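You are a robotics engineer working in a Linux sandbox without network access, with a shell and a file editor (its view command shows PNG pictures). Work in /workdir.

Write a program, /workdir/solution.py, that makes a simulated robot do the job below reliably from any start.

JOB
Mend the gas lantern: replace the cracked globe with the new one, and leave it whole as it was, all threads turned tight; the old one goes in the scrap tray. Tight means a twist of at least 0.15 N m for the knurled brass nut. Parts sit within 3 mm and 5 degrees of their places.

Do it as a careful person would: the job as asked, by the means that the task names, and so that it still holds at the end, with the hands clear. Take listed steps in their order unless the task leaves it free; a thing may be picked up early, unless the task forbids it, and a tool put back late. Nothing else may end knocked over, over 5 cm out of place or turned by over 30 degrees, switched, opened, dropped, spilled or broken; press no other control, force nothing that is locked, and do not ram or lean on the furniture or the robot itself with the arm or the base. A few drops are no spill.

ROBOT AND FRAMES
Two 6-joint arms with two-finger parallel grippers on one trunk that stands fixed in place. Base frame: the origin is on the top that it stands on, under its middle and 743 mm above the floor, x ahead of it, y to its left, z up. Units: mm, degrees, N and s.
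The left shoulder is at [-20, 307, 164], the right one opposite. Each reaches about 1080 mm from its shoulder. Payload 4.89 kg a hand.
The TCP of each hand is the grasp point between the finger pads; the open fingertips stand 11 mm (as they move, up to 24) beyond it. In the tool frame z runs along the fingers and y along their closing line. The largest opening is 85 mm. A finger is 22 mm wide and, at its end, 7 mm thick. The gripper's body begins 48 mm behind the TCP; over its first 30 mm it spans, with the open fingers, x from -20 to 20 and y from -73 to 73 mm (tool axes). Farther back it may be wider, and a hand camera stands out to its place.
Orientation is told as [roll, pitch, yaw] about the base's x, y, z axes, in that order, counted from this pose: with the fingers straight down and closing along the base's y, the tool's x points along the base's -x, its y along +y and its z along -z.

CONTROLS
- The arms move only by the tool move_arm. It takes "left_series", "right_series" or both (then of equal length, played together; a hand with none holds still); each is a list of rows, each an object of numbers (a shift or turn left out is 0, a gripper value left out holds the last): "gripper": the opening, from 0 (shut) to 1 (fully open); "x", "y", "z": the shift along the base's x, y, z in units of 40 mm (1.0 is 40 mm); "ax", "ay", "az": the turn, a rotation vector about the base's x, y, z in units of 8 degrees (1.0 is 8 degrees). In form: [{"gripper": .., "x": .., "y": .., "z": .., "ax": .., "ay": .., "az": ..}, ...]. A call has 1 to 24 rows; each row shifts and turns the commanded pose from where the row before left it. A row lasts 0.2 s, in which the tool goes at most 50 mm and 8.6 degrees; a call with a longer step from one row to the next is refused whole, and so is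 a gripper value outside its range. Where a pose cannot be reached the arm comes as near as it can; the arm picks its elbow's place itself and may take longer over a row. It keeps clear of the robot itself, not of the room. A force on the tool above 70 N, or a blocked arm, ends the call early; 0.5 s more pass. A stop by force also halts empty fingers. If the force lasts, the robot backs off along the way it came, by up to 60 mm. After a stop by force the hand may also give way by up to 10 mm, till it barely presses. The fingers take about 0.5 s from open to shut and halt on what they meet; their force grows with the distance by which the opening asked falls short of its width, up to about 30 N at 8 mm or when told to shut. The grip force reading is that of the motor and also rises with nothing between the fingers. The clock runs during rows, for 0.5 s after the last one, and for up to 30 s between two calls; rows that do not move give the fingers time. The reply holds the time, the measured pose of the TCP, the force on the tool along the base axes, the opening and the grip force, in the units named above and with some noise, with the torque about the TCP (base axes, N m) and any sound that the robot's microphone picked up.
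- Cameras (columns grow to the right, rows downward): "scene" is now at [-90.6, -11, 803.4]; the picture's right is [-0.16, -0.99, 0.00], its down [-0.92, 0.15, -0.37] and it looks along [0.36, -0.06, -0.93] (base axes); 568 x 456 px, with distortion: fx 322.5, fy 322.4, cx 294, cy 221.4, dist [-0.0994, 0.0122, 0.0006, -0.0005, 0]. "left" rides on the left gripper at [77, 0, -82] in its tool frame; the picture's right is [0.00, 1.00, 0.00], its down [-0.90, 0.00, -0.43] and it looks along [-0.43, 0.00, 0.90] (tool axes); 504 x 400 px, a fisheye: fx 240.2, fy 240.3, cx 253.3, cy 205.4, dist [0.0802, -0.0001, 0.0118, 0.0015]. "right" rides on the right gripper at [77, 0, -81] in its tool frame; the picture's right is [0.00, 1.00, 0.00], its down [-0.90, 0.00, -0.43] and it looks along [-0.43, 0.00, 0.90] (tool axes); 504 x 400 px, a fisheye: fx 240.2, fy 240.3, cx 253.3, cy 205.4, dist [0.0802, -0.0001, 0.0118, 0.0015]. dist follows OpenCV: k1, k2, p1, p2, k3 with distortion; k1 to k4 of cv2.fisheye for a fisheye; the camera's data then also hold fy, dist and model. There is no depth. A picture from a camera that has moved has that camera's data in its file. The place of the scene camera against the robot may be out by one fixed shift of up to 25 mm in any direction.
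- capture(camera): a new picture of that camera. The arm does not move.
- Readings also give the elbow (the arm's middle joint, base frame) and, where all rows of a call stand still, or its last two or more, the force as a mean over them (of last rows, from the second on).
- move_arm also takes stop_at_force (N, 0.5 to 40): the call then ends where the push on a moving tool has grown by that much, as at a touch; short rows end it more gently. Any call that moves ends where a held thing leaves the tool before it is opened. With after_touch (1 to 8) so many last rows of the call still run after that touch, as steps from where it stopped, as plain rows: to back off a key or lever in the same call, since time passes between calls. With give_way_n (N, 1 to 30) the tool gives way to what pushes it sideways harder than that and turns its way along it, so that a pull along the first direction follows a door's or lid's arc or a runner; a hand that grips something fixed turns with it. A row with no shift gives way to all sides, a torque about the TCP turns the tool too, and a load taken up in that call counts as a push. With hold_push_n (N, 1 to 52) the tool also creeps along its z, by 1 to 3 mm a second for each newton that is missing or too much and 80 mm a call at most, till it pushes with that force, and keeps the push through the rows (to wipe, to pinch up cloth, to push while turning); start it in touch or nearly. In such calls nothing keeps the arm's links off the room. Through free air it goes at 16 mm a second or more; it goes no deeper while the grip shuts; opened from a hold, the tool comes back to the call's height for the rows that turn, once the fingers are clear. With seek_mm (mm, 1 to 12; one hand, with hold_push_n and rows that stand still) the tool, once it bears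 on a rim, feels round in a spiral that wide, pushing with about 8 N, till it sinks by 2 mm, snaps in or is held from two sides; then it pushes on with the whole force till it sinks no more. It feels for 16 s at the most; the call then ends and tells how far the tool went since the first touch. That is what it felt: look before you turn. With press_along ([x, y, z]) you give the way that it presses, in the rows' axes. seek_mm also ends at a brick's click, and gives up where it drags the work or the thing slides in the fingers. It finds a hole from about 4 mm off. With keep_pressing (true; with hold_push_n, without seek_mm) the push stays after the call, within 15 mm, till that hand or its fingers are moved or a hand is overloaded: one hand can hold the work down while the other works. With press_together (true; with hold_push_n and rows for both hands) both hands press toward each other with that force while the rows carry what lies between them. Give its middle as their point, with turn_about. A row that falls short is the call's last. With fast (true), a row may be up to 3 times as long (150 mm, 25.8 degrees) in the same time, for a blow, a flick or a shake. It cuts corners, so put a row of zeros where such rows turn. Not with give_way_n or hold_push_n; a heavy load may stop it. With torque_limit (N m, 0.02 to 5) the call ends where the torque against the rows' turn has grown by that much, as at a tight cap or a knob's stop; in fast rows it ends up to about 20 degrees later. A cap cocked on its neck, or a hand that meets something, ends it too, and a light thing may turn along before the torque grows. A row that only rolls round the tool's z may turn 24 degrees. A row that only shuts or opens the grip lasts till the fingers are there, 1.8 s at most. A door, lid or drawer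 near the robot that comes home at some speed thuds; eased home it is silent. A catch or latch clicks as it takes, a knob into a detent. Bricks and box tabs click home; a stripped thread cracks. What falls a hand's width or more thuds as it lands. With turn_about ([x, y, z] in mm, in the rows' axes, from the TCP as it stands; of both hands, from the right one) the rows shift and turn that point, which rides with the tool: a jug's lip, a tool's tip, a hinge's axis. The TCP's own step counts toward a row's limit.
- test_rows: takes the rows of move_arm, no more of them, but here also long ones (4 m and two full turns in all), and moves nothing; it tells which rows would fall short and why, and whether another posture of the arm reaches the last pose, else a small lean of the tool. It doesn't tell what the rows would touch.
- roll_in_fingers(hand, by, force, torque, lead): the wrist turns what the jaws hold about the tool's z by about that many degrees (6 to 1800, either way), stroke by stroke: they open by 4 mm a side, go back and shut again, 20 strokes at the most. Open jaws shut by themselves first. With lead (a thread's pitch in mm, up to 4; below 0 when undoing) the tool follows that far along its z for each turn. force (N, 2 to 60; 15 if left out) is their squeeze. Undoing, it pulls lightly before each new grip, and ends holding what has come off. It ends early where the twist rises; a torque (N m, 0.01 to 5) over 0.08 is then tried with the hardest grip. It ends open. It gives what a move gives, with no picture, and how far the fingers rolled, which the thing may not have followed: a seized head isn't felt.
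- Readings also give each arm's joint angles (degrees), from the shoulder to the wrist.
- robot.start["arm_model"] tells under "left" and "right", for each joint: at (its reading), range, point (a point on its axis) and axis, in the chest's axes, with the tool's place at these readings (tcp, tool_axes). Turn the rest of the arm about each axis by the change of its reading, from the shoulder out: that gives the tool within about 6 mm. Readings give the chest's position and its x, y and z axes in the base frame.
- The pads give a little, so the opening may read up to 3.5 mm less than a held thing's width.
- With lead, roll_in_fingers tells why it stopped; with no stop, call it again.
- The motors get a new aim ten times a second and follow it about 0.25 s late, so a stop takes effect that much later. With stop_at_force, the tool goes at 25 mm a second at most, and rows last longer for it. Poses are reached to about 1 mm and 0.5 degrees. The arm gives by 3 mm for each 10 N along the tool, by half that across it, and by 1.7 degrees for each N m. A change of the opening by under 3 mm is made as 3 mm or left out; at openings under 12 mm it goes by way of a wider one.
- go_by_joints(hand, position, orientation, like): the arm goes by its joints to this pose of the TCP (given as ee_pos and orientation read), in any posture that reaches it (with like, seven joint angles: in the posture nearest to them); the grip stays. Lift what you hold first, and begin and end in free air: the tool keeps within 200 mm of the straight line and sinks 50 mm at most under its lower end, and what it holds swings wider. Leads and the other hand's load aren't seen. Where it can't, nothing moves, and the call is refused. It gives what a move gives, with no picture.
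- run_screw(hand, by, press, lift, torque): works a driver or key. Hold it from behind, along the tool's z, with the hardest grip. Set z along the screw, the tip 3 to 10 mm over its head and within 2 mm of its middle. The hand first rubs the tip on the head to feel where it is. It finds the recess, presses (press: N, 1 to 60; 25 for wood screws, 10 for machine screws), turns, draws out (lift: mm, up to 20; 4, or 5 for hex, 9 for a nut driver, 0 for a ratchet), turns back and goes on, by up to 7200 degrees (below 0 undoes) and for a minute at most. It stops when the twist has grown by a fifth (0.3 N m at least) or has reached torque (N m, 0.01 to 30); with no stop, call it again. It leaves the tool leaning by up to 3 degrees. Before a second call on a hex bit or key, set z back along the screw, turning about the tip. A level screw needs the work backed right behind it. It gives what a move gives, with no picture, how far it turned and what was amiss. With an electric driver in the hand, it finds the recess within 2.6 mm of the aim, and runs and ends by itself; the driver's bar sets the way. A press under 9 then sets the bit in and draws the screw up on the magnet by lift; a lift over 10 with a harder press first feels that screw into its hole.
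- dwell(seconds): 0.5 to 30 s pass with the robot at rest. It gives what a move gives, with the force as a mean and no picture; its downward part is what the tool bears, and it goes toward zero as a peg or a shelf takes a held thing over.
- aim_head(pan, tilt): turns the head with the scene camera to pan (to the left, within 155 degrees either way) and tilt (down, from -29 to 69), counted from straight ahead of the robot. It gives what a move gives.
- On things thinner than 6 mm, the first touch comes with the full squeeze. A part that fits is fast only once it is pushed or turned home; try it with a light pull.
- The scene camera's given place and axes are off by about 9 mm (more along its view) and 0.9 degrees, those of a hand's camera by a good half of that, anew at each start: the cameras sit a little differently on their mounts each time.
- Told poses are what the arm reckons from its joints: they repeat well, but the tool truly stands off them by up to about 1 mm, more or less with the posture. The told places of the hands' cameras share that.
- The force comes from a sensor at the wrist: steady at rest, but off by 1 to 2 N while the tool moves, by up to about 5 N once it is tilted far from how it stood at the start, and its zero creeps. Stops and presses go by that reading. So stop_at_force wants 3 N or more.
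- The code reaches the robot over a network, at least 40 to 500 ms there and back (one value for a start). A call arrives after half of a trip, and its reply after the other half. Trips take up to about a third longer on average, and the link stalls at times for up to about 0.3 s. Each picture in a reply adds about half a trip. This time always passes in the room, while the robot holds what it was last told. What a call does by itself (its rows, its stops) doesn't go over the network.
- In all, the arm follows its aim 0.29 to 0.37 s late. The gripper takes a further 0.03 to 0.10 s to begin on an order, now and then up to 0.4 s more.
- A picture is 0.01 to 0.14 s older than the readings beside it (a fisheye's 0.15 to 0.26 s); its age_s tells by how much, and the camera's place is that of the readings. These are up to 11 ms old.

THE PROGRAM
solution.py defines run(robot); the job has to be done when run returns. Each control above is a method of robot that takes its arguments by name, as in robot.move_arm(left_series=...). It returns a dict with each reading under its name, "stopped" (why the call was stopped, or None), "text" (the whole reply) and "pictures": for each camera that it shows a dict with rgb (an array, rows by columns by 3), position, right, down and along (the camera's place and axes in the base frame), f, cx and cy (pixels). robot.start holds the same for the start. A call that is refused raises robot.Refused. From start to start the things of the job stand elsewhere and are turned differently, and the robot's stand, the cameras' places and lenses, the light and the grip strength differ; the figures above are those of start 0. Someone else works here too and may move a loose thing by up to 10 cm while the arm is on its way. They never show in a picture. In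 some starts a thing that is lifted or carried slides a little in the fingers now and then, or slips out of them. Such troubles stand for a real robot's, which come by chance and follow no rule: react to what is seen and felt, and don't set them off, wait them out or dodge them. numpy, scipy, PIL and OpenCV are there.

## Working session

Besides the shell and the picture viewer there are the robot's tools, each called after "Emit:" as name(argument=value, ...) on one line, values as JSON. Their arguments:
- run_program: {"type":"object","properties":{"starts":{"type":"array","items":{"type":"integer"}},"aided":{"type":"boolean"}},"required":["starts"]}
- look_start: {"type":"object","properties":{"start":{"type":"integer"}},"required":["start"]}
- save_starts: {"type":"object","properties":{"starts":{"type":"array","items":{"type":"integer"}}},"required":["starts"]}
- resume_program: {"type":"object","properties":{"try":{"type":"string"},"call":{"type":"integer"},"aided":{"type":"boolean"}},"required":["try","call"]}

Start 0 reads:
t: 0.0
left_ee_pos: [473.1, -36.7, 443.7]
left_orientation: [0.0, 0.0, 0.0]
left_wrist_force: [0.0, 0.2, -0.1]
left_torque: [-0.02, 0.01, 0.0]
left_gripper_width: 85.1
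left_gripper_force: 0.1
left_joint angles: [35.3, 17.4, 0.0, 55.4, 72.8, 90.0, 35.3]
left_elbow: [158.8, 341.1, 570.0]
right_ee_pos: [317.6, -462.5, 431.1]
right_orientation: [0.1, 0.0, 0.0]
right_wrist_force: [0.2, 0.2, -0.2]
right_torque: [-0.02, 0.02, -0.01]
right_gripper_width: 85.1
right_gripper_force: 0.1
right_joint angles: [-40.3, -33.7, 0.0, 100.3, 66.6, 89.9, -40.3]
right_elbow: [-115.0, -262.0, 518.0]
chest position: [0.0, 0.0, 164.0]
chest axes: [[1.0, 0.0, 0.0], [0.0, 1.0, 0.0], [0.0, 0.0, 1.0]]
head pan, tilt: [-9.0, 68.4]
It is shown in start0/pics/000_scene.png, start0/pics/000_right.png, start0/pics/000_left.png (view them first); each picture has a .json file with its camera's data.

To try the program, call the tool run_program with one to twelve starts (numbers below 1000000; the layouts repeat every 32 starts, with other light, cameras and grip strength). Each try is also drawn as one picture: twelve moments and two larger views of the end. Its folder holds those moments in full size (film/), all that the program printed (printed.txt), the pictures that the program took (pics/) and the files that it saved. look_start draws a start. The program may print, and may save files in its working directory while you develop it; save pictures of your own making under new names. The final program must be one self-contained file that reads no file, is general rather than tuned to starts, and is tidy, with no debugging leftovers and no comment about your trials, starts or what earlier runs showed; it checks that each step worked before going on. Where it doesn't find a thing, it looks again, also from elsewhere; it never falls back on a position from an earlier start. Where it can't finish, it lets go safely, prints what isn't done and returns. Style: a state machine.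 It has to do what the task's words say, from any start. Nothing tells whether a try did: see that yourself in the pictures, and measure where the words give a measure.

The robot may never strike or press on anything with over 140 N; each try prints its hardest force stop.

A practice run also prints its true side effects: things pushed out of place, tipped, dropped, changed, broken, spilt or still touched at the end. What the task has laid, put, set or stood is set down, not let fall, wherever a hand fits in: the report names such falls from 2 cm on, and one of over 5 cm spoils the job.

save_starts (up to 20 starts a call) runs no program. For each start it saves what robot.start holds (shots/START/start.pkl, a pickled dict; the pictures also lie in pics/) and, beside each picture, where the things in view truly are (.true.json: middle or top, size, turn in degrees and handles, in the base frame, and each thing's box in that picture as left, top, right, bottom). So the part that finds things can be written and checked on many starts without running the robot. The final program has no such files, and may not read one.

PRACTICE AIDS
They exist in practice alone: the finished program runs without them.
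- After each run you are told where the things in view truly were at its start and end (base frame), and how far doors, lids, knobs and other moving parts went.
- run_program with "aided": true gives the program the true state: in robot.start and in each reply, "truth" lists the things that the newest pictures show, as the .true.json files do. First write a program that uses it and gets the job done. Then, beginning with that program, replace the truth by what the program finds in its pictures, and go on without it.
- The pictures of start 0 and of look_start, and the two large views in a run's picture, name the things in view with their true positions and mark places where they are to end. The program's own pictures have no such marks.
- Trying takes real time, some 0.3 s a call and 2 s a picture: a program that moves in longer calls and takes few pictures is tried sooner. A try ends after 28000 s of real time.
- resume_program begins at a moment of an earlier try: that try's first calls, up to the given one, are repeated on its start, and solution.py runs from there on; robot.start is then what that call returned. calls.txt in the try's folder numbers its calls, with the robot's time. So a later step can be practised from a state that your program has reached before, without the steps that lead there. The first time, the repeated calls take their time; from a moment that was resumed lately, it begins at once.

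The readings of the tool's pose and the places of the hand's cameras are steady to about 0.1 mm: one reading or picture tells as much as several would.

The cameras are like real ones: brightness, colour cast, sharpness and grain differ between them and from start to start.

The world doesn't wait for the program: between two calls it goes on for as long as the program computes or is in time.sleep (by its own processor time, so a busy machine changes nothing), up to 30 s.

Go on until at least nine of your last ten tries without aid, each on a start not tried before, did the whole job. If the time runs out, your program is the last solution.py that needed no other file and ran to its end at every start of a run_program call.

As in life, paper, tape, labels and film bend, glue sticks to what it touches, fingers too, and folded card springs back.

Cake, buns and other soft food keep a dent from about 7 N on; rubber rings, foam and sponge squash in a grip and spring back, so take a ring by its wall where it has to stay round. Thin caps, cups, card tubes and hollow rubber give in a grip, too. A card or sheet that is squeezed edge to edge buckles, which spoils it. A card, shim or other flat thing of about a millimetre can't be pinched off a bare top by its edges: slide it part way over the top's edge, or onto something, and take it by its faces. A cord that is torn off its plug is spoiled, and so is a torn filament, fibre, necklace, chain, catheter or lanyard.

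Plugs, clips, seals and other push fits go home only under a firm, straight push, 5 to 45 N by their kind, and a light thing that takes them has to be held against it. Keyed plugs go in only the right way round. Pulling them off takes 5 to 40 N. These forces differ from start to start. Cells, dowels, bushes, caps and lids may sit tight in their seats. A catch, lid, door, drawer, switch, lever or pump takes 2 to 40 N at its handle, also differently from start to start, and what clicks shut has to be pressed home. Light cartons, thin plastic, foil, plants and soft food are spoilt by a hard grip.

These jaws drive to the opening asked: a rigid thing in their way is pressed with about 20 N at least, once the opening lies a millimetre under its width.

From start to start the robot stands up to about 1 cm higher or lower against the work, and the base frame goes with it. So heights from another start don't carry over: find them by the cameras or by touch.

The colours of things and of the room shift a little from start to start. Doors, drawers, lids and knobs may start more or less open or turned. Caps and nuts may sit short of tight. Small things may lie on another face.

```bash
cd /workdir; ls -laR . | head -50; cat start0/pics/*.json; nproc; free -g; python3 -c "import cv2, scipy, numpy; print(cv2.__version__, scipy.__version__, numpy.__version__)"; pip list 2>/dev/null
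```

```text
.:
total 16
drwxr-xr-x  4 agent agent 4096 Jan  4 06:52 .
drwxr-xr-x 22 root  root  4096 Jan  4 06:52 ..
drwxr-xr-x  2 agent agent 4096 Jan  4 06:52 pics
drwxr-xr-x  3 agent agent 4096 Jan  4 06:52 start0

./pics:
total 8
drwxr-xr-x 2 agent agent 4096 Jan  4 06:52 .
drwxr-xr-x 4 agent agent 4096 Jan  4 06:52 ..

./start0:
total 12
drwxr-xr-x 3 agent agent 4096 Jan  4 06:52 .
drwxr-xr-x 4 agent agent 4096 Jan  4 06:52 ..
drwxr-xr-x 2 agent agent 4096 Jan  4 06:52 pics

./start0/pics:
total 968
drwxr-xr-x 2 agent agent   4096 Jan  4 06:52 .
drwxr-xr-x 3 agent agent   4096 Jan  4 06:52 ..
-rw-r--r-- 1 agent agent    269 Jan  1  1970 000_left.json
-rw-r--r-- 1 agent agent 312978 Jan  1  1970 000_left.png
-rw-r--r-- 1 agent agent    269 Jan  1  1970 000_right.json
-rw-r--r-- 1 agent agent 280147 Jan  1  1970 000_right.png
-rw-r--r-- 1 agent agent    274 Jan  1  1970 000_scene.json
-rw-r--r-- 1 agent agent 369796 Jan  1  1970 000_scene.png
{"position": [396.2, -36.5, 525.3], "right": [0.0016, 1.0, 0.0004], "down": [0.9032, -0.0016, 0.4293], "along": [0.4293, -0.0004, -0.9032], "f": 240.2, "cx": 253.3, "cy": 205.4, "fy": 240.3, "dist": [0.0802, -0.0001, 0.0118, 0.0015], "model": "fisheye", "age_s": 0.209}{"position": [241.0, -462.0, 512.2], "right": [0.0018, 1.0, 0.0017], "down": [0.9029, -0.0023, 0.4299], "along": [0.4299, 0.0008, -0.9029], "f": 240.2, "cx": 253.3, "cy": 205.4, "fy": 240.3, "dist": [0.0802, -0.0001, 0.0118, 0.0015], "model": "fisheye", "age_s": 0.183}{"position": [-90.6, -11.0, 803.4], "right": [-0.1572, -0.9876, 0.0], "down": [-0.9183, 0.1462, -0.368], "along": [0.3634, -0.0579, -0.9298], "f": 322.5, "cx": 294.0, "cy": 221.4, "fy": 322.4, "dist": [-0.0994, 0.0122, 0.0006, -0.0005, 0], "model": "radial", "age_s": 0.039}2
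               total        used        free      shared  buff/cache   available
Mem:               3           0           3           0           0           3
Swap:              0           0           0
4.12.0 1.16.1 2.3.5
```

View /workdir/start0/pics/000_scene.png

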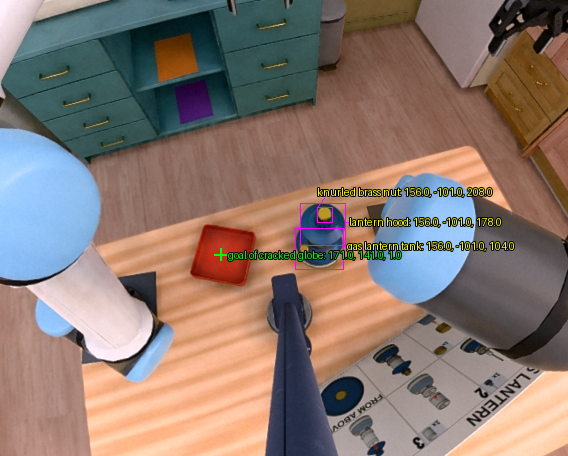

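View /workdir/start0/pics/000_right.png

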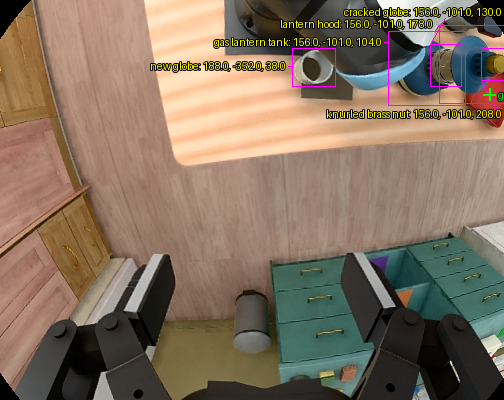

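View /workdir/start0/pics/000_left.png

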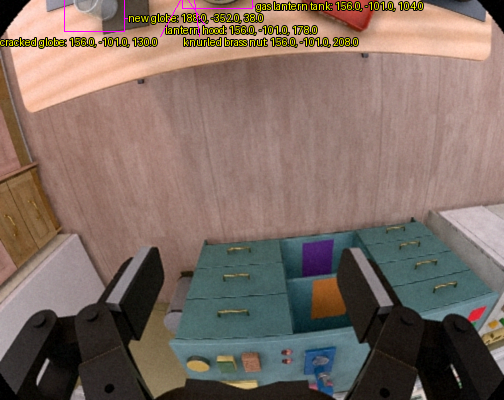

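Emit:
save_starts(starts=[0,1,2,3,4,5,6,7,8,9,10,11,12,13,14,15])

```text
shots/0: start.pkl, pics/000_scene.true.json, pics/000_right.true.json, pics/000_left.true.json
shots/1: start.pkl, pics/000_scene.true.json, pics/000_right.true.json, pics/000_left.true.json
shots/2: start.pkl, pics/000_scene.true.json, pics/000_right.true.json, pics/000_left.true.json
shots/3: start.pkl, pics/000_scene.true.json, pics/000_right.true.json, pics/000_left.true.json
shots/4: start.pkl, pics/000_scene.true.json, pics/000_right.true.json, pics/000_left.true.json
shots/5: start.pkl, pics/000_scene.true.json, pics/000_right.true.json, pics/000_left.true.json
shots/6: start.pkl, pics/000_scene.true.json, pics/000_right.true.json, pics/000_left.true.json
shots/7: start.pkl, pics/000_scene.true.json, pics/000_right.true.json, pics/000_left.true.json
shots/8: start.pkl, pics/000_scene.true.json, pics/000_right.true.json, pics/000_left.true.json
shots/9: start.pkl, pics/000_scene.true.json, pics/000_right.true.json, pics/000_left.true.json
shots/10: start.pkl, pics/000_scene.true.json, pics/000_right.true.json, pics/000_left.true.json
shots/11: start.pkl, pics/000_scene.true.json, pics/000_right.true.json, pics/000_left.true.json
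shots/12: start.pkl, pics/000_scene.true.json, pics/000_right.true.json, pics/000_left.true.json
shots/13: start.pkl, pics/000_scene.true.json, pics/000_right.true.json, pics/000_left.true.json
shots/14: start.pkl, pics/000_scene.true.json, pics/000_right.true.json, pics/000_left.true.json
shots/15: start.pkl, pics/000_scene.true.json, pics/000_right.true.json, pics/000_left.true.json
```

Emit:
look_start(start=1)

```text
t: 0.0
left_ee_pos: [459.3, 118.9, 412.9]
left_orientation: [0.0, 0.0, -0.1]
left_wrist_force: [0.3, 0.0, 0.4]
left_torque: [0.0, 0.04, 0.0]
left_gripper_width: 85.3
left_gripper_force: 0.1
left_joint angles: [21.5, -0.6, 0.0, 80.9, 80.3, 90.0, 21.4]
left_elbow: [52.9, 414.9, 589.0]
right_ee_pos: [490.3, -271.9, 415.2]
right_orientation: [0.0, -0.1, 0.0]
right_wrist_force: [0.0, 0.0, 0.0]
right_torque: [0.01, 0.0, 0.0]
right_gripper_width: 85.3
right_gripper_force: 0.0
right_joint angles: [1.9, -6.9, 0.0, 86.4, 79.6, 90.0, 1.8]
right_elbow: [8.9, -414.8, 585.8]
chest position: [-0.0, 0.1, 163.8]
chest axes: [[1.0, 0.0, 0.0], [0.0, 1.0, 0.0], [0.0, 0.0, 1.0]]
head pan, tilt: [-9.1, 64.9]
pictures: runs/002_start1/pics/000_scene.png, runs/002_start1/pics/000_right.png, runs/002_start1/pics/000_left.png
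```

```bash
cd /workdir; ls shots/0 shots/0/pics; for f in shots/0/pics/*.true.json; do echo $f; cat $f; echo; done; python3 -c "
import pickle
d=pickle.load(open('shots/0/start.pkl','rb'))
for k,v in d.items():
    if k=='pictures':
        for c,p in v.items(): print(c,{a:(b if a!='rgb' else b.shape) for a,b in p.items()})
    else: print(k,repr(v))
"
```

```text
shots/0:
pics
start.pkl

shots/0/pics:
000_left.json
000_left.png
000_left.true.json
000_right.json
000_right.png
000_right.true.json
000_scene.json
000_scene.png
000_scene.true.json
shots/0/pics/000_left.true.json
{"time_s": 0.0, "things": [{"name": "gas lantern tank", "centre": [156.0, -101.0, 104.0], "size": [118.0, 118.0, 214.0], "yaw": 116.0, "tilt": 0, "foot_top_z": [-3.0, 211.0], "box": [182, -56, 252, 8]}, {"name": "new globe", "centre": [188.0, -352.0, 38.0], "size": [58.0, 57.0, 70.0], "yaw": -80.0, "tilt": 0, "foot_top_z": [3.0, 73.0], "box": [64, -17, 124, 31]}, {"name": "lantern hood", "centre": [156.0, -101.0, 178.0], "size": [96.0, 94.0, 42.0], "yaw": 116.0, "tilt": 0, "foot_top_z": [157.0, 199.0], "box": [165, -103, 244, -35]}, {"name": "knurled brass nut", "centre": [156.0, -101.0, 208.0], "size": [28.0, 28.0, 18.0], "yaw": 116.0, "tilt": 0, "foot_top_z": [199.0, 217.0], "box": [183, -102, 216, -78]}, {"name": "cracked globe", "centre": [156.0, -101.0, 130.0], "size": [58.0, 57.0, 70.0], "yaw": 116.0, "tilt": 0, "foot_top_z": [95.0, 165.0], "box": [197, -50, 233, -31]}, {"name": "lantern scrap", "top": [171.0, 141.0, 1.0], "size": [134.0, 134.0], "yaw": 71.0}]}
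shots/0/pics/000_right.true.json
{"time_s": 0.0, "things": [{"name": "gas lantern tank", "centre": [156.0, -101.0, 104.0], "size": [118.0, 118.0, 214.0], "yaw": 116.0, "tilt": 0, "foot_top_z": [-3.0, 211.0], "box": [388, 31, 465, 105]}, {"name": "new globe", "centre": [188.0, -352.0, 38.0], "size": [58.0, 57.0, 70.0], "yaw": -80.0, "tilt": 0, "foot_top_z": [3.0, 73.0], "box": [292, 48, 335, 86]}, {"name": "lantern hood", "centre": [156.0, -101.0, 178.0], "size": [96.0, 94.0, 42.0], "yaw": 116.0, "tilt": 0, "foot_top_z": [157.0, 199.0], "box": [439, 25, 507, 103]}, {"name": "knurled brass nut", "centre": [156.0, -101.0, 208.0], "size": [28.0, 28.0, 18.0], "yaw": 116.0, "tilt": 0, "foot_top_z": [199.0, 217.0], "box": [481, 48, 511, 80]}, {"name": "cracked globe", "centre": [156.0, -101.0, 130.0], "size": [58.0, 57.0, 70.0], "yaw": 116.0, "tilt": 0, "foot_top_z": [95.0, 165.0], "box": [430, 44, 461, 86]}, {"name": "lantern scrap", "top": [171.0, 141.0, 1.0], "size": [134.0, 134.0], "yaw": 71.0}]}
shots/0/pics/000_scene.true.json
{"time_s": 0.0, "things": [{"name": "gas lantern tank", "centre": [156.0, -101.0, 104.0], "size": [118.0, 118.0, 214.0], "yaw": 116.0, "tilt": 0, "foot_top_z": [-3.0, 211.0], "box": [295, 228, 343, 269]}, {"name": "new globe", "centre": [188.0, -352.0, 38.0], "size": [58.0, 57.0, 70.0], "yaw": -80.0, "tilt": 0, "foot_top_z": [3.0, 73.0]}, {"name": "lantern hood", "centre": [156.0, -101.0, 178.0], "size": [96.0, 94.0, 42.0], "yaw": 116.0, "tilt": 0, "foot_top_z": [157.0, 199.0], "box": [300, 203, 345, 245]}, {"name": "knurled brass nut", "centre": [156.0, -101.0, 208.0], "size": [28.0, 28.0, 18.0], "yaw": 116.0, "tilt": 0, "foot_top_z": [199.0, 217.0], "box": [317, 207, 332, 222]}, {"name": "cracked globe", "centre": [156.0, -101.0, 130.0], "size": [58.0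, 57.0, 70.0], "yaw": 116.0, "tilt": 0, "foot_top_z": [95.0, 165.0]}, {"name": "lantern scrap", "top": [171.0, 141.0, 1.0], "size": [134.0, 134.0], "yaw": 71.0}]}
stopped None
text 't: 0.0\nleft_ee_pos: [473.1, -36.7, 443.7]\nleft_orientation: [0.0, 0.0, 0.0]\nleft_wrist_force: [0.0, 0.2, -0.1]\nleft_torque: [-0.02, 0.01, 0.0]\nleft_gripper_width: 85.1\nleft_gripper_force: 0.1\nleft_joint angles: [35.3, 17.4, 0.0, 55.4, 72.8, 90.0, 35.3]\nleft_elbow: [158.8, 341.1, 570.0]\nright_ee_pos: [317.6, -462.5, 431.1]\nright_orientation: [0.1, 0.0, 0.0]\nright_wrist_force: [0.2, 0.2, -0.2]\nright_torque: [-0.02, 0.02, -0.01]\nright_gripper_width: 85.1\nright_gripper_force: 0.1\nright_joint angles: [-40.3, -33.7, 0.0, 100.3, 66.6, 89.9, -40.3]\nright_elbow: [-115.0, -262.0, 518.0]\nchest position: [0.0, 0.0, 164.0]\nchest axes: [[1.0, 0.0, 0.0], [0.0, 1.0, 0.0], [0.0, 0.0, 1.0]]\nhead pan, tilt: [-9.0, 68.4]'
t 0.0
left_ee_pos [473.1, -36.7, 443.7]
left_orientation [0.0, 0.0, 0.0]
left_wrist_force [0.0, 0.2, -0.1]
left_torque [-0.02, 0.01, 0.0]
left_gripper_width 85.1
left_gripper_force 0.1
left_joint angles [35.3, 17.4, 0.0, 55.4, 72.8, 90.0, 35.3]
left_elbow [158.8, 341.1, 570.0]
right_ee_pos [317.6, -462.5, 431.1]
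right_orientation [0.1, 0.0, 0.0]
right_wrist_force [0.2, 0.2, -0.2]
right_torque [-0.02, 0.02, -0.01]
right_gripper_width 85.1
right_gripper_force 0.1
right_joint angles [-40.3, -33.7, 0.0, 100.3, 66.6, 89.9, -40.3]
right_elbow [-115.0, -262.0, 518.0]
chest position [0.0, 0.0, 164.0]
chest axes [[1.0, 0.0, 0.0], [0.0, 1.0, 0.0], [0.0, 0.0, 1.0]]
head pan, tilt [-9.0, 68.4]
scene {'position': array([-90.6, -11. , 803.4]), 'right': array([-0.1572, -0.9876,  0.    ]), 'down': array([-0.9183,  0.1462, -0.368 ]), 'along': array([ 0.3634, -0.0579, -0.9298]), 'f': 322.5, 'cx': 294.0, 'cy': 221.4, 'fy': 322.4, 'dist': array([-0.0994,  0.0122,  0.0006, -0.0005,  0.    ]), 'model': 'radial', 'age_s': 0.039, 'rgb': (456, 568, 3)}
right {'position': array([ 241. , -462. ,  512.2]), 'right': array([0.0018, 1.    , 0.0017]), 'down': array([ 0.9029, -0.0023,  0.4299]), 'along': array([ 4.299e-01,  8.000e-04, -9.029e-01]), 'f': 240.2, 'cx': 253.3, 'cy': 205.4, 'fy': 240.3, 'dist': array([ 0.0802, -0.0001,  0.0118,  0.0015]), 'model': 'fisheye', 'age_s': 0.183, 'rgb': (400, 504, 3)}
left {'position': array([396.2, -36.5, 525.3]), 'right': array([1.6e-03, 1.0e+00, 4.0e-04]), 'down': array([ 0.9032, -0.0016,  0.4293]), 'along': array([ 4.293e-01, -4.000e-04, -9.032e-01]), 'f': 240.2, 'cx': 253.3, 'cy': 205.4, 'fy': 240.3, 'dist': array([ 0.0802, -0.0001,  0.0118,  0.0015]), 'model': 'fisheye', 'age_s': 0.209, 'rgb': (400, 504, 3)}
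arm_model {'left': {'at': [35.31, 17.36, 0.01, 55.42, 72.8, 89.99, 35.31], 'range': [[-170.0, 170.0], [-95.0, 112.0], [0.0, 0.0], [2.0, 164.0], [-66.0, 273.0], [-170.0, 170.0], [-175.0, 175.0]], 'point': [[60.0, 420.0, 0.0], [-19.8, 307.4, 0.0], [-19.8, 307.4, 0.0], [159.4, 341.0, 405.7], [465.0, 124.6, 521.8], [391.6, 21.0, 521.8], [473.2, -36.9, 421.8]], 'axis': [[0.0, 0.0, -1.0], [0.578, 0.816, 0.0], [0.0, 0.0, 0.0], [0.578, 0.816, 0.0], [-0.578, -0.816, 0.0], [0.8161, -0.578, 0.0004], [-0.0002, 0.0004, 1.0]], 'slides': [False, False, False, False, False, False, False], 'tcp': [473.2, -36.9, 279.8], 'tool_axes': [[-1.0, 0.0, -0.0002], [0.0, 1.0, -0.0004], [0.0002, -0.0004, -1.0]]}, 'right': {'at': [-40.3, -33.71, 0.0, 100.34, 66.63, 89.93, -40.27], 'range': [[-170.0, 170.0], [-95.0, 112.0], [0.0, 0.0], [2.0, 164.0], [-66.0, 273.0], [-170.0, 170.0], [-175.0, 175.0]], 'point': [[60.0, -420.0, 0.0], [149.3, -314.7, 0.0], [149.3, -314.7, 0.0], [-115.4, -262.1, 353.6], [159.1, -494.8, 509.1], [241.2, -398.0, 509.1], [317.5, -462.5, 409.1]], 'axis': [[0.0, 0.0, 1.0], [0.6467, 0.7627, 0.0], [0.0, 0.0, 0.0], [0.6467, 0.7627, 0.0], [-0.6467, -0.7627, 0.0], [-0.7627, 0.6467, 0.0], [0.0008, 0.0009, -1.0]], 'slides': [False, False, False, False, False, False, False], 'tcp': [317.7, -462.4, 267.0], 'tool_axes': [[-1.0, 0.0005, -0.0008], [0.0005, 1.0, 0.0009], [0.0008, 0.0009, -1.0]]}}
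```

```bash
cd /workdir; mkdir -p tmp; cat > mont.py <<'E'
import sys,cv2,numpy as np
def mont(files,out,cols=3,scale=1.0):
    ims=[cv2.imread(f) if isinstance(f,str) else f for f in files]
    ims=[cv2.resize(i,None,fx=scale,fy=scale,interpolation=cv2.INTER_CUBIC if scale>1 else cv2.INTER_AREA) for i in ims]
    h=max(i.shape[0] for i in ims); w=max(i.shape[1] for i in ims)
    rows=(len(ims)+cols-1)//cols
    M=np.zeros((rows*h,cols*w,3),np.uint8)
    for k,i in enumerate(ims):
        M[(k//cols)*h:(k//cols)*h+i.shape[0],(k%cols)*w:(k%cols)*w+i.shape[1]]=i
    cv2.imwrite(out,M)
if __name__=='__main__':
    mont(sys.argv[4:],sys.argv[1],int(sys.argv[2]),float(sys.argv[3]))
E
python3 mont.py tmp/m1.png 3 1 $(for i in 0 1 2 3 4 5 6 7 8; do echo shots/$i/pics/000_scene.png; done)
```

```text
(no output)
```

View /workdir/tmp/m1.png

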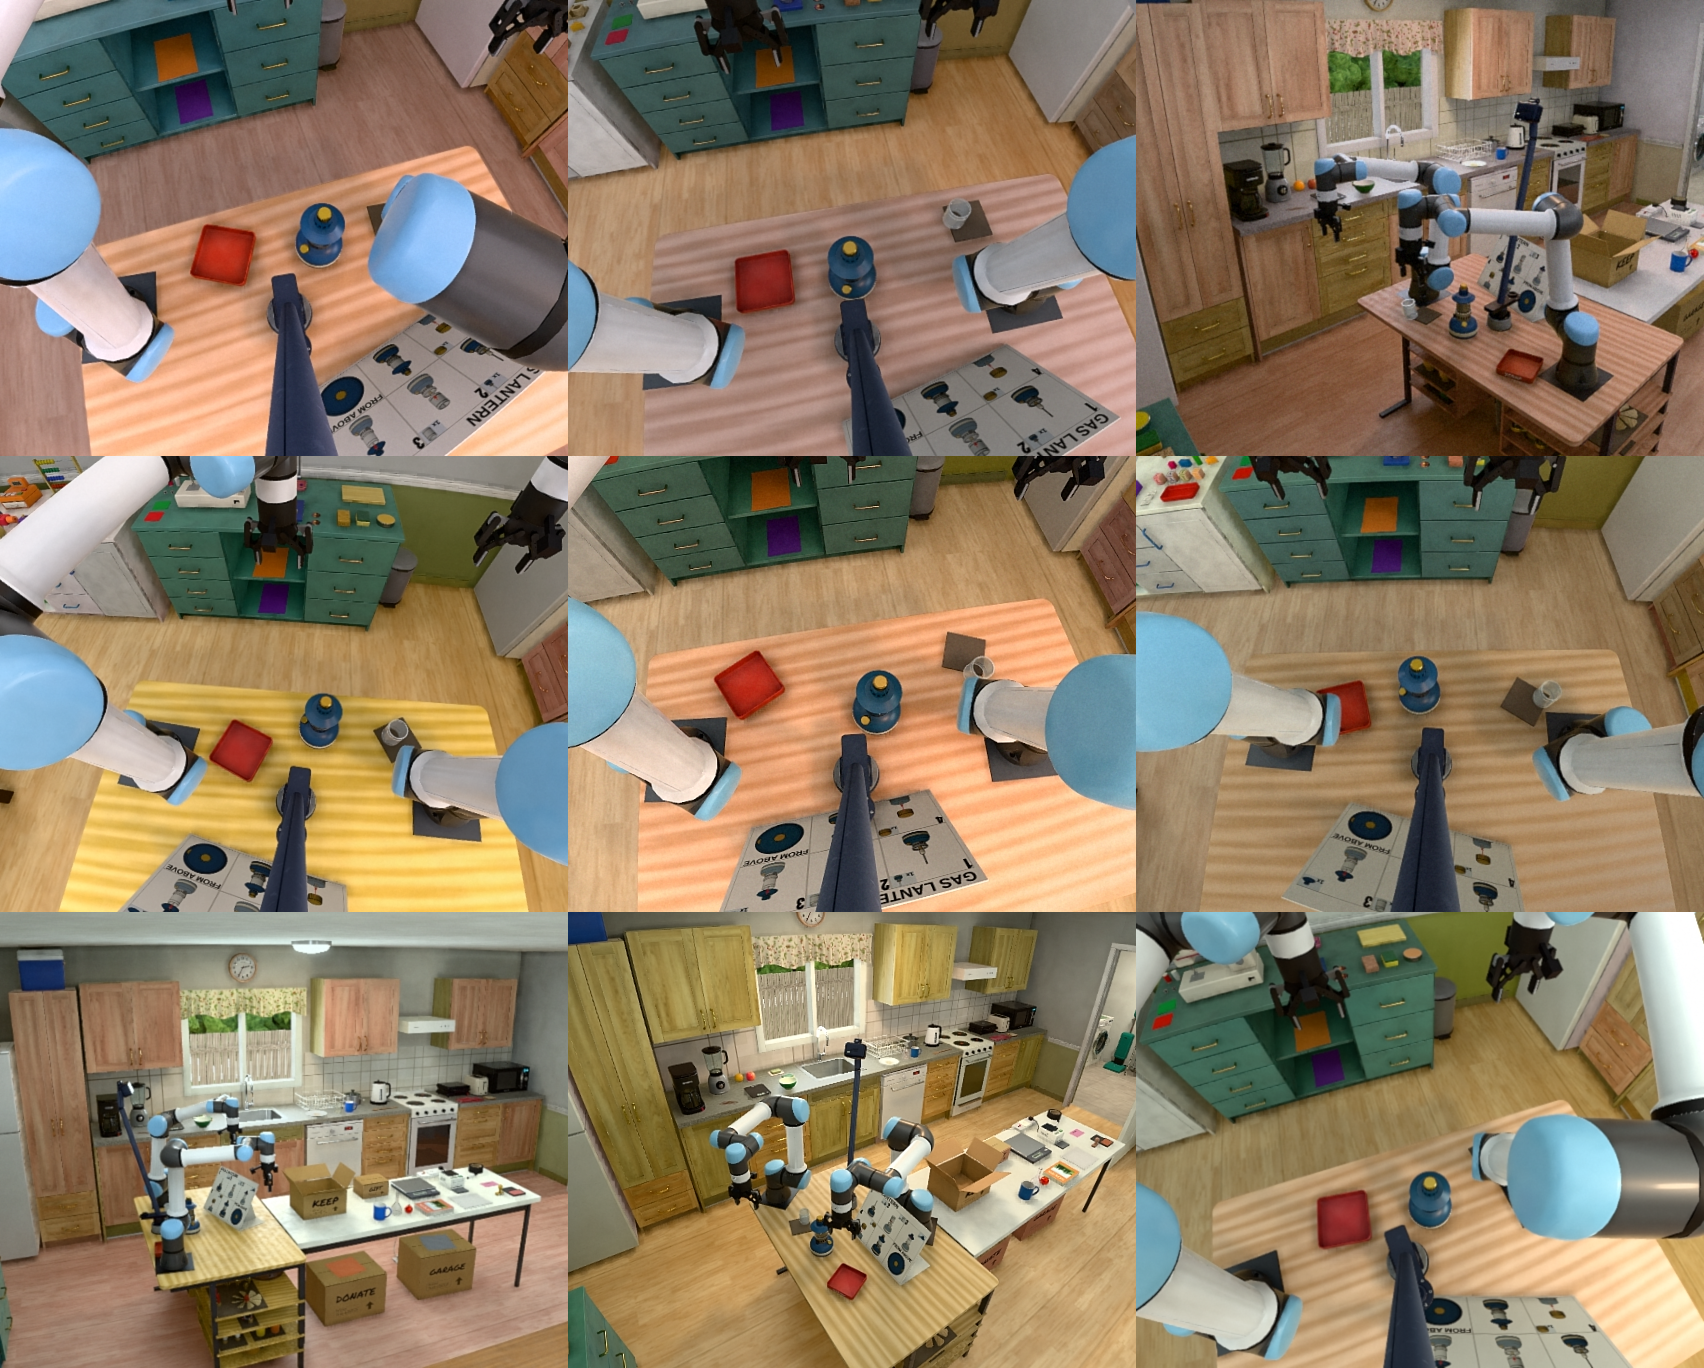

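Emit:
save_starts(starts=[16,17,18,19,20,21,22,23,24,25,26,27,28,29,30,31,32,33,34,38])

```text
shots/16: start.pkl, pics/000_scene.true.json, pics/000_right.true.json, pics/000_left.true.json
shots/17: start.pkl, pics/000_scene.true.json, pics/000_right.true.json, pics/000_left.true.json
shots/18: start.pkl, pics/000_scene.true.json, pics/000_right.true.json, pics/000_left.true.json
shots/19: start.pkl, pics/000_scene.true.json, pics/000_right.true.json, pics/000_left.true.json
shots/20: start.pkl, pics/000_scene.true.json, pics/000_right.true.json, pics/000_left.true.json
shots/21: start.pkl, pics/000_scene.true.json, pics/000_right.true.json, pics/000_left.true.json
shots/22: start.pkl, pics/000_scene.true.json, pics/000_right.true.json, pics/000_left.true.json
shots/23: start.pkl, pics/000_scene.true.json, pics/000_right.true.json, pics/000_left.true.json
shots/24: start.pkl, pics/000_scene.true.json, pics/000_right.true.json, pics/000_left.true.json
shots/25: start.pkl, pics/000_scene.true.json, pics/000_right.true.json, pics/000_left.true.json
shots/26: start.pkl, pics/000_scene.true.json, pics/000_right.true.json, pics/000_left.true.json
shots/27: start.pkl, pics/000_scene.true.json, pics/000_right.true.json, pics/000_left.true.json
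shots/28: start.pkl, pics/000_scene.true.json, pics/000_right.true.json, pics/000_left.true.json
shots/29: start.pkl, pics/000_scene.true.json, pics/000_right.true.json, pics/000_left.true.json
shots/30: start.pkl, pics/000_scene.true.json, pics/000_right.true.json, pics/000_left.true.json
shots/31: start.pkl, pics/000_scene.true.json, pics/000_right.true.json, pics/000_left.true.json
shots/32: start.pkl, pics/000_scene.true.json, pics/000_right.true.json, pics/000_left.true.json
shots/33: start.pkl, pics/000_scene.true.json, pics/000_right.true.json, pics/000_left.true.json
shots/34: start.pkl, pics/000_scene.true.json, pics/000_right.true.json, pics/000_left.true.json
shots/38: start.pkl, pics/000_scene.true.json, pics/000_right.true.json, pics/000_left.true.json
```

```bash
cd /workdir; cat > lst.py <<'E'
import pickle,json,glob,os,numpy as np
for s in sorted(int(x) for x in os.listdir('shots')):
    d=pickle.load(open(f'shots/{s}/start.pkl','rb'))
    T={}
    for f in glob.glob(f'shots/{s}/pics/*.true.json'):
        for t in json.load(open(f))['things']: T[t['name']]=t
    def g(n):
        t=T.get(n)
        if not t: return 'None'
        return str([int(v) for v in t.get('centre',t.get('top'))])
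    print(s,'tank',g('gas lantern tank'),T['gas lantern tank']['foot_top_z'],'new',g('new globe'),T['new globe']['tilt'],'nut',g('knurled brass nut')[-4:],'tray',g('lantern scrap'),T['lantern scrap']['yaw'],'cam',d['pictures']['scene']['position'].round().tolist(),d.get('head pan, tilt'),len(T))
    print('     ',[T[n]['size'] for n in ['gas lantern tank','new globe','lantern hood','knurled brass nut','lantern scrap']],np.round(d['left_ee_pos']),np.round(d['right_ee_pos']))
E
python3 lst.py
```

```text
0 tank [156, -101, 104] [-3.0, 211.0] new [188, -352, 38] 0 nut 208] tray [171, 141, 1] 71.0 cam [-91.0, -11.0, 803.0] [-9.0, 68.4] 6
      [[118.0, 118.0, 214.0], [58.0, 57.0, 70.0], [96.0, 94.0, 42.0], [28.0, 28.0, 18.0], [134.0, 134.0]] [473. -37. 444.] [ 318. -462.  431.]
1 tank [151, -11, 106] [-1.0, 213.0] new [267, -309, 40] 0 nut 210] tray [174, 209, 3] 92.0 cam [-84.0, -12.0, 808.0] [-9.1, 64.9] 6
      [[118.0, 118.0, 214.0], [58.0, 57.0, 70.0], [96.0, 94.0, 42.0], [28.0, 28.0, 18.0], [134.0, 134.0]] [459. 119. 413.] [ 490. -272.  415.]
2 tank [151, -64, 107] [-1.0, 214.0] new [240, -304, 39] 9 nut 210] tray [173, 253, 3] 109.0 cam [1377.0, 1145.0, 1133.0] None 6
      [[118.0, 118.0, 214.0], [58.0, 57.0, 70.0], [96.0, 94.0, 42.0], [28.0, 28.0, 18.0], [134.0, 134.0]] [474.  18. 391.] [ 528. -410.  431.]
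3 tank [213, -37, 102] [-5.0, 209.0] new [223, -259, 36] 0 nut 206] tray [115, 178, -1] 72.0 cam [-76.0, 12.0, 814.0] [8.0, 60.4] 6
      [[118.0, 118.0, 214.0], [58.0, 57.0, 70.0], [96.0, 94.0, 42.0], [28.0, 28.0, 18.0], [134.0, 134.0]] [461. 112. 397.] [ 444. -343.  477.]
4 tank [149, -59, 103] [-4.0, 210.0] new [231, -328, 35] 9 nut 207] tray [241, 265, 0] 123.0 cam [-90.0, -5.0, 804.0] [-3.8, 68.3] 7
      [[118.0, 118.0, 214.0], [58.0, 57.0, 70.0], [96.0, 94.0, 42.0], [28.0, 28.0, 18.0], [134.0, 134.0]] [474.  23. 411.] [ 420. -372.  411.]
5 tank [190, 44, 104] [-3.0, 211.0] new [199, -315, 38] 0 nut 208] tray [134, 259, 1] 108.0 cam [-89.0, 4.0, 804.0] [3.1, 68.1] 6
      [[118.0, 118.0, 214.0], [58.0, 57.0, 70.0], [96.0, 94.0, 42.0], [28.0, 28.0, 18.0], [134.0, 134.0]] [475. 298. 423.] [ 375. -101.  478.]
6 tank [178, -46, 104] [-3.0, 211.0] new [66, 197, 38] 0 nut 208] tray [30, -265, 1] -92.0 cam [-16.0, -3164.0, 1552.0] None 8
      [[118.0, 118.0, 214.0], [58.0, 57.0, 70.0], [96.0, 94.0, 42.0], [28.0, 28.0, 18.0], [134.0, 134.0]] [470.  59. 469.] [ 576. -431.  393.]
7 tank [342, -23, 103] [-5.0, 210.0] new [203, -180, 36] 0 nut 206] tray [496, 166, -1] 77.0 cam [1427.0, 502.0, 1461.0] None 8
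      [[118.0, 118.0, 214.0], [58.0, 57.0, 70.0], [96.0, 94.0, 42.0], [28.0, 28.0, 18.0], [134.0, 134.0]] [537. 163. 373.] [ 513. -282.  373.]
8 tank [111, -108, 101] [-6.0, 208.0] new [162, -306, 35] 0 nut 205] tray [169, 124, -2] 79.0 cam [-81.0, -32.0, 814.0] [-22.0, 60.3] 6
      [[118.0, 118.0, 214.0], [58.0, 57.0, 70.0], [96.0, 94.0, 42.0], [28.0, 28.0, 18.0], [134.0, 134.0]] [474.  -7. 405.] [ 372. -420.  420.]
9 tank [236, -138, 99] [-8.0, 206.0] new [157, -331, 33] 0 nut 203] tray [228, 136, -4] 64.0 cam [-75.0, -6.0, 814.0] [-3.8, 60.4] 6
      [[118.0, 118.0, 214.0], [58.0, 57.0, 70.0], [96.0, 94.0, 42.0], [28.0, 28.0, 18.0], [134.0, 134.0]] [473. -35. 411.] [ 513. -282.  411.]
10 tank [240, -92, 104] [-3.0, 212.0] new [179, -250, 38] 0 nut 208] tray [162, 257, 1] 88.0 cam [-87.0, 2.0, 805.0] [1.4, 67.0] 6
      [[118.0, 118.0, 214.0], [58.0, 57.0, 70.0], [96.0, 94.0, 42.0], [28.0, 28.0, 18.0], [134.0, 134.0]] [469.  76. 412.] [ 412. -381.  435.]
11 tank [144, 27, 105] [-2.0, 212.0] new [37, 217, 36] 8 nut 209] tray [-2, -256, 2] -62.0 cam [-95.0, -2.0, 800.0] [-1.8, 71.0] 8
      [[118.0, 118.0, 214.0], [58.0, 57.0, 70.0], [96.0, 94.0, 42.0], [28.0, 28.0, 18.0], [134.0, 134.0]] [504. 247. 410.] [ 458. -123.  384.]
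12 tank [162, 39, 100] [-7.0, 207.0] new [247, -243, 33] 11 nut 204] tray [183, 217, -3] 58.0 cam [1486.0, 1712.0, 1185.0] None 6
      [[118.0, 118.0, 214.0], [58.0, 57.0, 70.0], [96.0, 94.0, 42.0], [28.0, 28.0, 18.0], [134.0, 134.0]] [493. 268. 383.] [ 525. -197.  380.]
13 tank [193, -82, 103] [-4.0, 210.0] new [157, -292, 35] 10 nut 207] tray [270, 262, 0] 95.0 cam [-88.0, -7.0, 805.0] [-5.6, 67.1] 6
      [[118.0, 118.0, 214.0], [58.0, 57.0, 70.0], [96.0, 94.0, 42.0], [28.0, 28.0, 18.0], [134.0, 134.0]] [381.  72. 458.] [ 397. -397.  459.]
14 tank [170, 39, 106] [-1.0, 213.0] new [226, -322, 40] 0 nut 210] tray [171, 262, 3] 118.0 cam [-84.0, -6.0, 807.0] [-4.5, 65.5] 6
      [[118.0, 118.0, 214.0], [58.0, 57.0, 70.0], [96.0, 94.0, 42.0], [28.0, 28.0, 18.0], [134.0, 134.0]] [426. 210. 472.] [376. -95. 471.]
15 tank [220, -19, 97] [-10.0, 204.0] new [205, -304, 31] 0 nut 201] tray [219, 208, -6] 110.0 cam [-87.0, 0.0, 805.0] [0.1, 66.9] 6
      [[118.0, 118.0, 214.0], [58.0, 57.0, 70.0], [96.0, 94.0, 42.0], [28.0, 28.0, 18.0], [134.0, 134.0]] [378.  88. 431.] [ 480. -291.  454.]
16 tank [157, -25, 101] [-6.0, 208.0] new [166, -235, 35] 0 nut 205] tray [203, 270, -2] 103.0 cam [-78.0, 11.0, 813.0] [7.5, 61.4] 6
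      [[118.0, 118.0, 214.0], [58.0, 57.0, 70.0], [96.0, 94.0, 42.0], [28.0, 28.0, 18.0], [134.0, 134.0]] [442. 172. 422.] [ 422. -218.  468.]
17 tank [155, -52, 101] [-6.0, 208.0] new [243, -275, 35] 0 nut 205] tray [204, 289, -2] 61.0 cam [-90.0, -3.0, 803.0] [-2.6, 68.6] 6
      [[118.0, 118.0, 214.0], [58.0, 57.0, 70.0], [96.0, 94.0, 42.0], [28.0, 28.0, 18.0], [134.0, 134.0]] [458. 121. 376.] [ 490. -273.  439.]
18 tank [155, -87, 102] [-5.0, 209.0] new [294, -332, 36] 0 nut 206] tray [174, 199, -1] 95.0 cam [-94.0, 2.0, 801.0] [1.9, 70.3] 6
      [[118.0, 118.0, 214.0], [58.0, 57.0, 70.0], [96.0, 94.0, 42.0], [28.0, 28.0, 18.0], [134.0, 134.0]] [474. -24. 408.] [ 467. -580.  422.]
19 tank [179, 11, 104] [-4.0, 211.0] new [286, -293, 37] 0 nut 207] tray [169, 219, 0] 73.0 cam [946.0, 339.0, 1176.0] None 6
      [[118.0, 118.0, 214.0], [58.0, 57.0, 70.0], [96.0, 94.0, 42.0], [28.0, 28.0, 18.0], [134.0, 134.0]] [370. 120. 468.] [ 449. -154.  453.]
20 tank [274, -24, 104] [-3.0, 212.0] new [505, -183, 36] 9 nut 208] tray [104, 203, 1] 142.0 cam [-82.0, -4.0, 809.0] [-2.8, 64.2] 8
      [[118.0, 118.0, 214.0], [58.0, 57.0, 70.0], [96.0, 94.0, 42.0], [28.0, 28.0, 18.0], [134.0, 134.0]] [518. 216. 397.] [ 427. -208.  419.]
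21 tank [189, -41, 101] [-6.0, 208.0] new [201, -264, 35] 0 nut 205] tray [301, 210, -2] 79.0 cam [-88.0, 3.0, 805.0] [2.1, 67.2] 6
      [[118.0, 118.0, 214.0], [58.0, 57.0, 70.0], [96.0, 94.0, 42.0], [28.0, 28.0, 18.0], [134.0, 134.0]] [470.  65. 412.] [ 517. -329.  376.]
22 tank [184, 51, 98] [-9.0, 205.0] new [162, -259, 29] 7 nut 202] tray [203, 289, -5] 92.0 cam [-89.0, 2.0, 804.0] [1.8, 67.8] 6
      [[118.0, 118.0, 214.0], [58.0, 57.0, 70.0], [96.0, 94.0, 42.0], [28.0, 28.0, 18.0], [134.0, 134.0]] [463. 318. 410.] [ 460. -119.  391.]
23 tank [202, 45, 105] [-2.0, 212.0] new [174, -281, 39] 0 nut 209] tray [216, 272, 2] 66.0 cam [-79.0, -2.0, 811.0] [-1.3, 62.8] 6
      [[118.0, 118.0, 214.0], [58.0, 57.0, 70.0], [96.0, 94.0, 42.0], [28.0, 28.0, 18.0], [134.0, 134.0]] [450. 336. 400.] [380. -79. 446.]
24 tank [188, 16, 98] [-10.0, 205.0] new [277, -260, 31] 0 nut 201] tray [181, 288, -6] 99.0 cam [-76.0, 19.0, 816.0] [12.9, 59.4] 6
      [[118.0, 118.0, 214.0], [58.0, 57.0, 70.0], [96.0, 94.0, 42.0], [28.0, 28.0, 18.0], [134.0, 134.0]] [471. 305. 472.] [ 530. -183.  400.]
25 tank [147, -85, 106] [-1.0, 213.0] new [267, -355, 40] 0 nut 210] tray [153, 176, 3] 63.0 cam [-79.0, -21.0, 813.0] [-14.7, 61.2] 6
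      [[118.0, 118.0, 214.0], [58.0, 57.0, 70.0], [96.0, 94.0, 42.0], [28.0, 28.0, 18.0], [134.0, 134.0]] [557. -62. 373.] [ 388. -484.  417.]
26 tank [203, -11, 98] [-9.0, 205.0] new [198, -297, 32] 0 nut 202] tray [137, 259, -5] 101.0 cam [-90.0, 2.0, 803.0] [1.2, 68.4] 6
      [[118.0, 118.0, 214.0], [58.0, 57.0, 70.0], [96.0, 94.0, 42.0], [28.0, 28.0, 18.0], [134.0, 134.0]] [450. 155. 419.] [ 509. -236.  411.]
27 tank [55, -137, 106] [-1.0, 213.0] new [254, -368, 40] 0 nut 210] tray [228, 126, 3] 81.0 cam [957.0, 857.0, 1038.0] None 6
      [[118.0, 118.0, 214.0], [58.0, 57.0, 70.0], [96.0, 94.0, 42.0], [28.0, 28.0, 18.0], [134.0, 134.0]] [472. -53. 436.] [ 451. -605.  441.]
28 tank [258, -78, 102] [-5.0, 209.0] new [219, -229, 34] 8 nut 206] tray [216, 221, -1] 54.0 cam [-84.0, 2.0, 808.0] [1.5, 65.1] 6
      [[118.0, 118.0, 214.0], [58.0, 57.0, 70.0], [96.0, 94.0, 42.0], [28.0, 28.0, 18.0], [134.0, 134.0]] [468.  80. 373.] [ 465. -314.  419.]
29 tank [205, -5, 104] [-3.0, 211.0] new [157, -281, 35] 8 nut 208] tray [213, 229, 1] 79.0 cam [-79.0, -6.0, 811.0] [-4.2, 62.5] 6
      [[118.0, 118.0, 214.0], [58.0, 57.0, 70.0], [96.0, 94.0, 42.0], [28.0, 28.0, 18.0], [134.0, 134.0]] [453. 144. 437.] [ 410. -239.  470.]
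30 tank [212, -107, 98] [-9.0, 205.0] new [228, -370, 32] 0 nut 202] tray [165, 214, -5] 72.0 cam [1162.0, 644.0, 1064.0] None 6
      [[118.0, 118.0, 214.0], [58.0, 57.0, 70.0], [96.0, 94.0, 42.0], [28.0, 28.0, 18.0], [134.0, 134.0]] [472. -48. 446.] [ 483. -585.  377.]
31 tank [179, 113, 102] [-5.0, 209.0] new [148, -214, 35] 12 nut 206] tray [255, 313, -1] 79.0 cam [-91.0, 14.0, 804.0] [11.5, 68.1] 6
      [[118.0, 118.0, 214.0], [58.0, 57.0, 70.0], [96.0, 94.0, 42.0], [28.0, 28.0, 18.0], [134.0, 134.0]] [412. 549. 404.] [388.  26. 346.]
32 tank [156, -101, 104] [-3.0, 211.0] new [188, -352, 38] 0 nut 208] tray [171, 141, 1] 71.0 cam [-84.0, -16.0, 809.0] [-11.8, 64.2] 6
      [[118.0, 118.0, 214.0], [58.0, 57.0, 70.0], [96.0, 94.0, 42.0], [28.0, 28.0, 18.0], [134.0, 134.0]] [475. -11. 433.] [ 309. -469.  437.]
33 tank [151, -11, 106] [-1.0, 213.0] new [267, -309, 40] 0 nut 210] tray [174, 209, 3] 92.0 cam [-78.0, -6.0, 812.0] [-4.0, 62.1] 6
      [[118.0, 118.0, 214.0], [58.0, 57.0, 70.0], [96.0, 94.0, 42.0], [28.0, 28.0, 18.0], [134.0, 134.0]] [463. 102. 410.] [ 504. -245.  416.]
34 tank [151, -64, 107] [-1.0, 214.0] new [240, -304, 39] 9 nut 210] tray [173, 254, 3] 109.0 cam [-78.0, 9.0, 812.0] [6.4, 61.8] 6
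      [[118.0, 118.0, 214.0], [58.0, 57.0, 70.0], [96.0, 94.0, 42.0], [28.0, 28.0, 18.0], [134.0, 134.0]] [473.  48. 441.] [ 503. -364.  388.]
38 tank [178, -46, 104] [-3.0, 211.0] new [66, 197, 38] 0 nut 208] tray [30, -265, 1] -92.0 cam [-81.0, -30.0, 814.0] [-20.5, 60.7] 8
      [[118.0, 118.0, 214.0], [58.0, 57.0, 70.0], [96.0, 94.0, 42.0], [28.0, 28.0, 18.0], [134.0, 134.0]] [475.   5. 414.] [ 446. -340.  447.]
```

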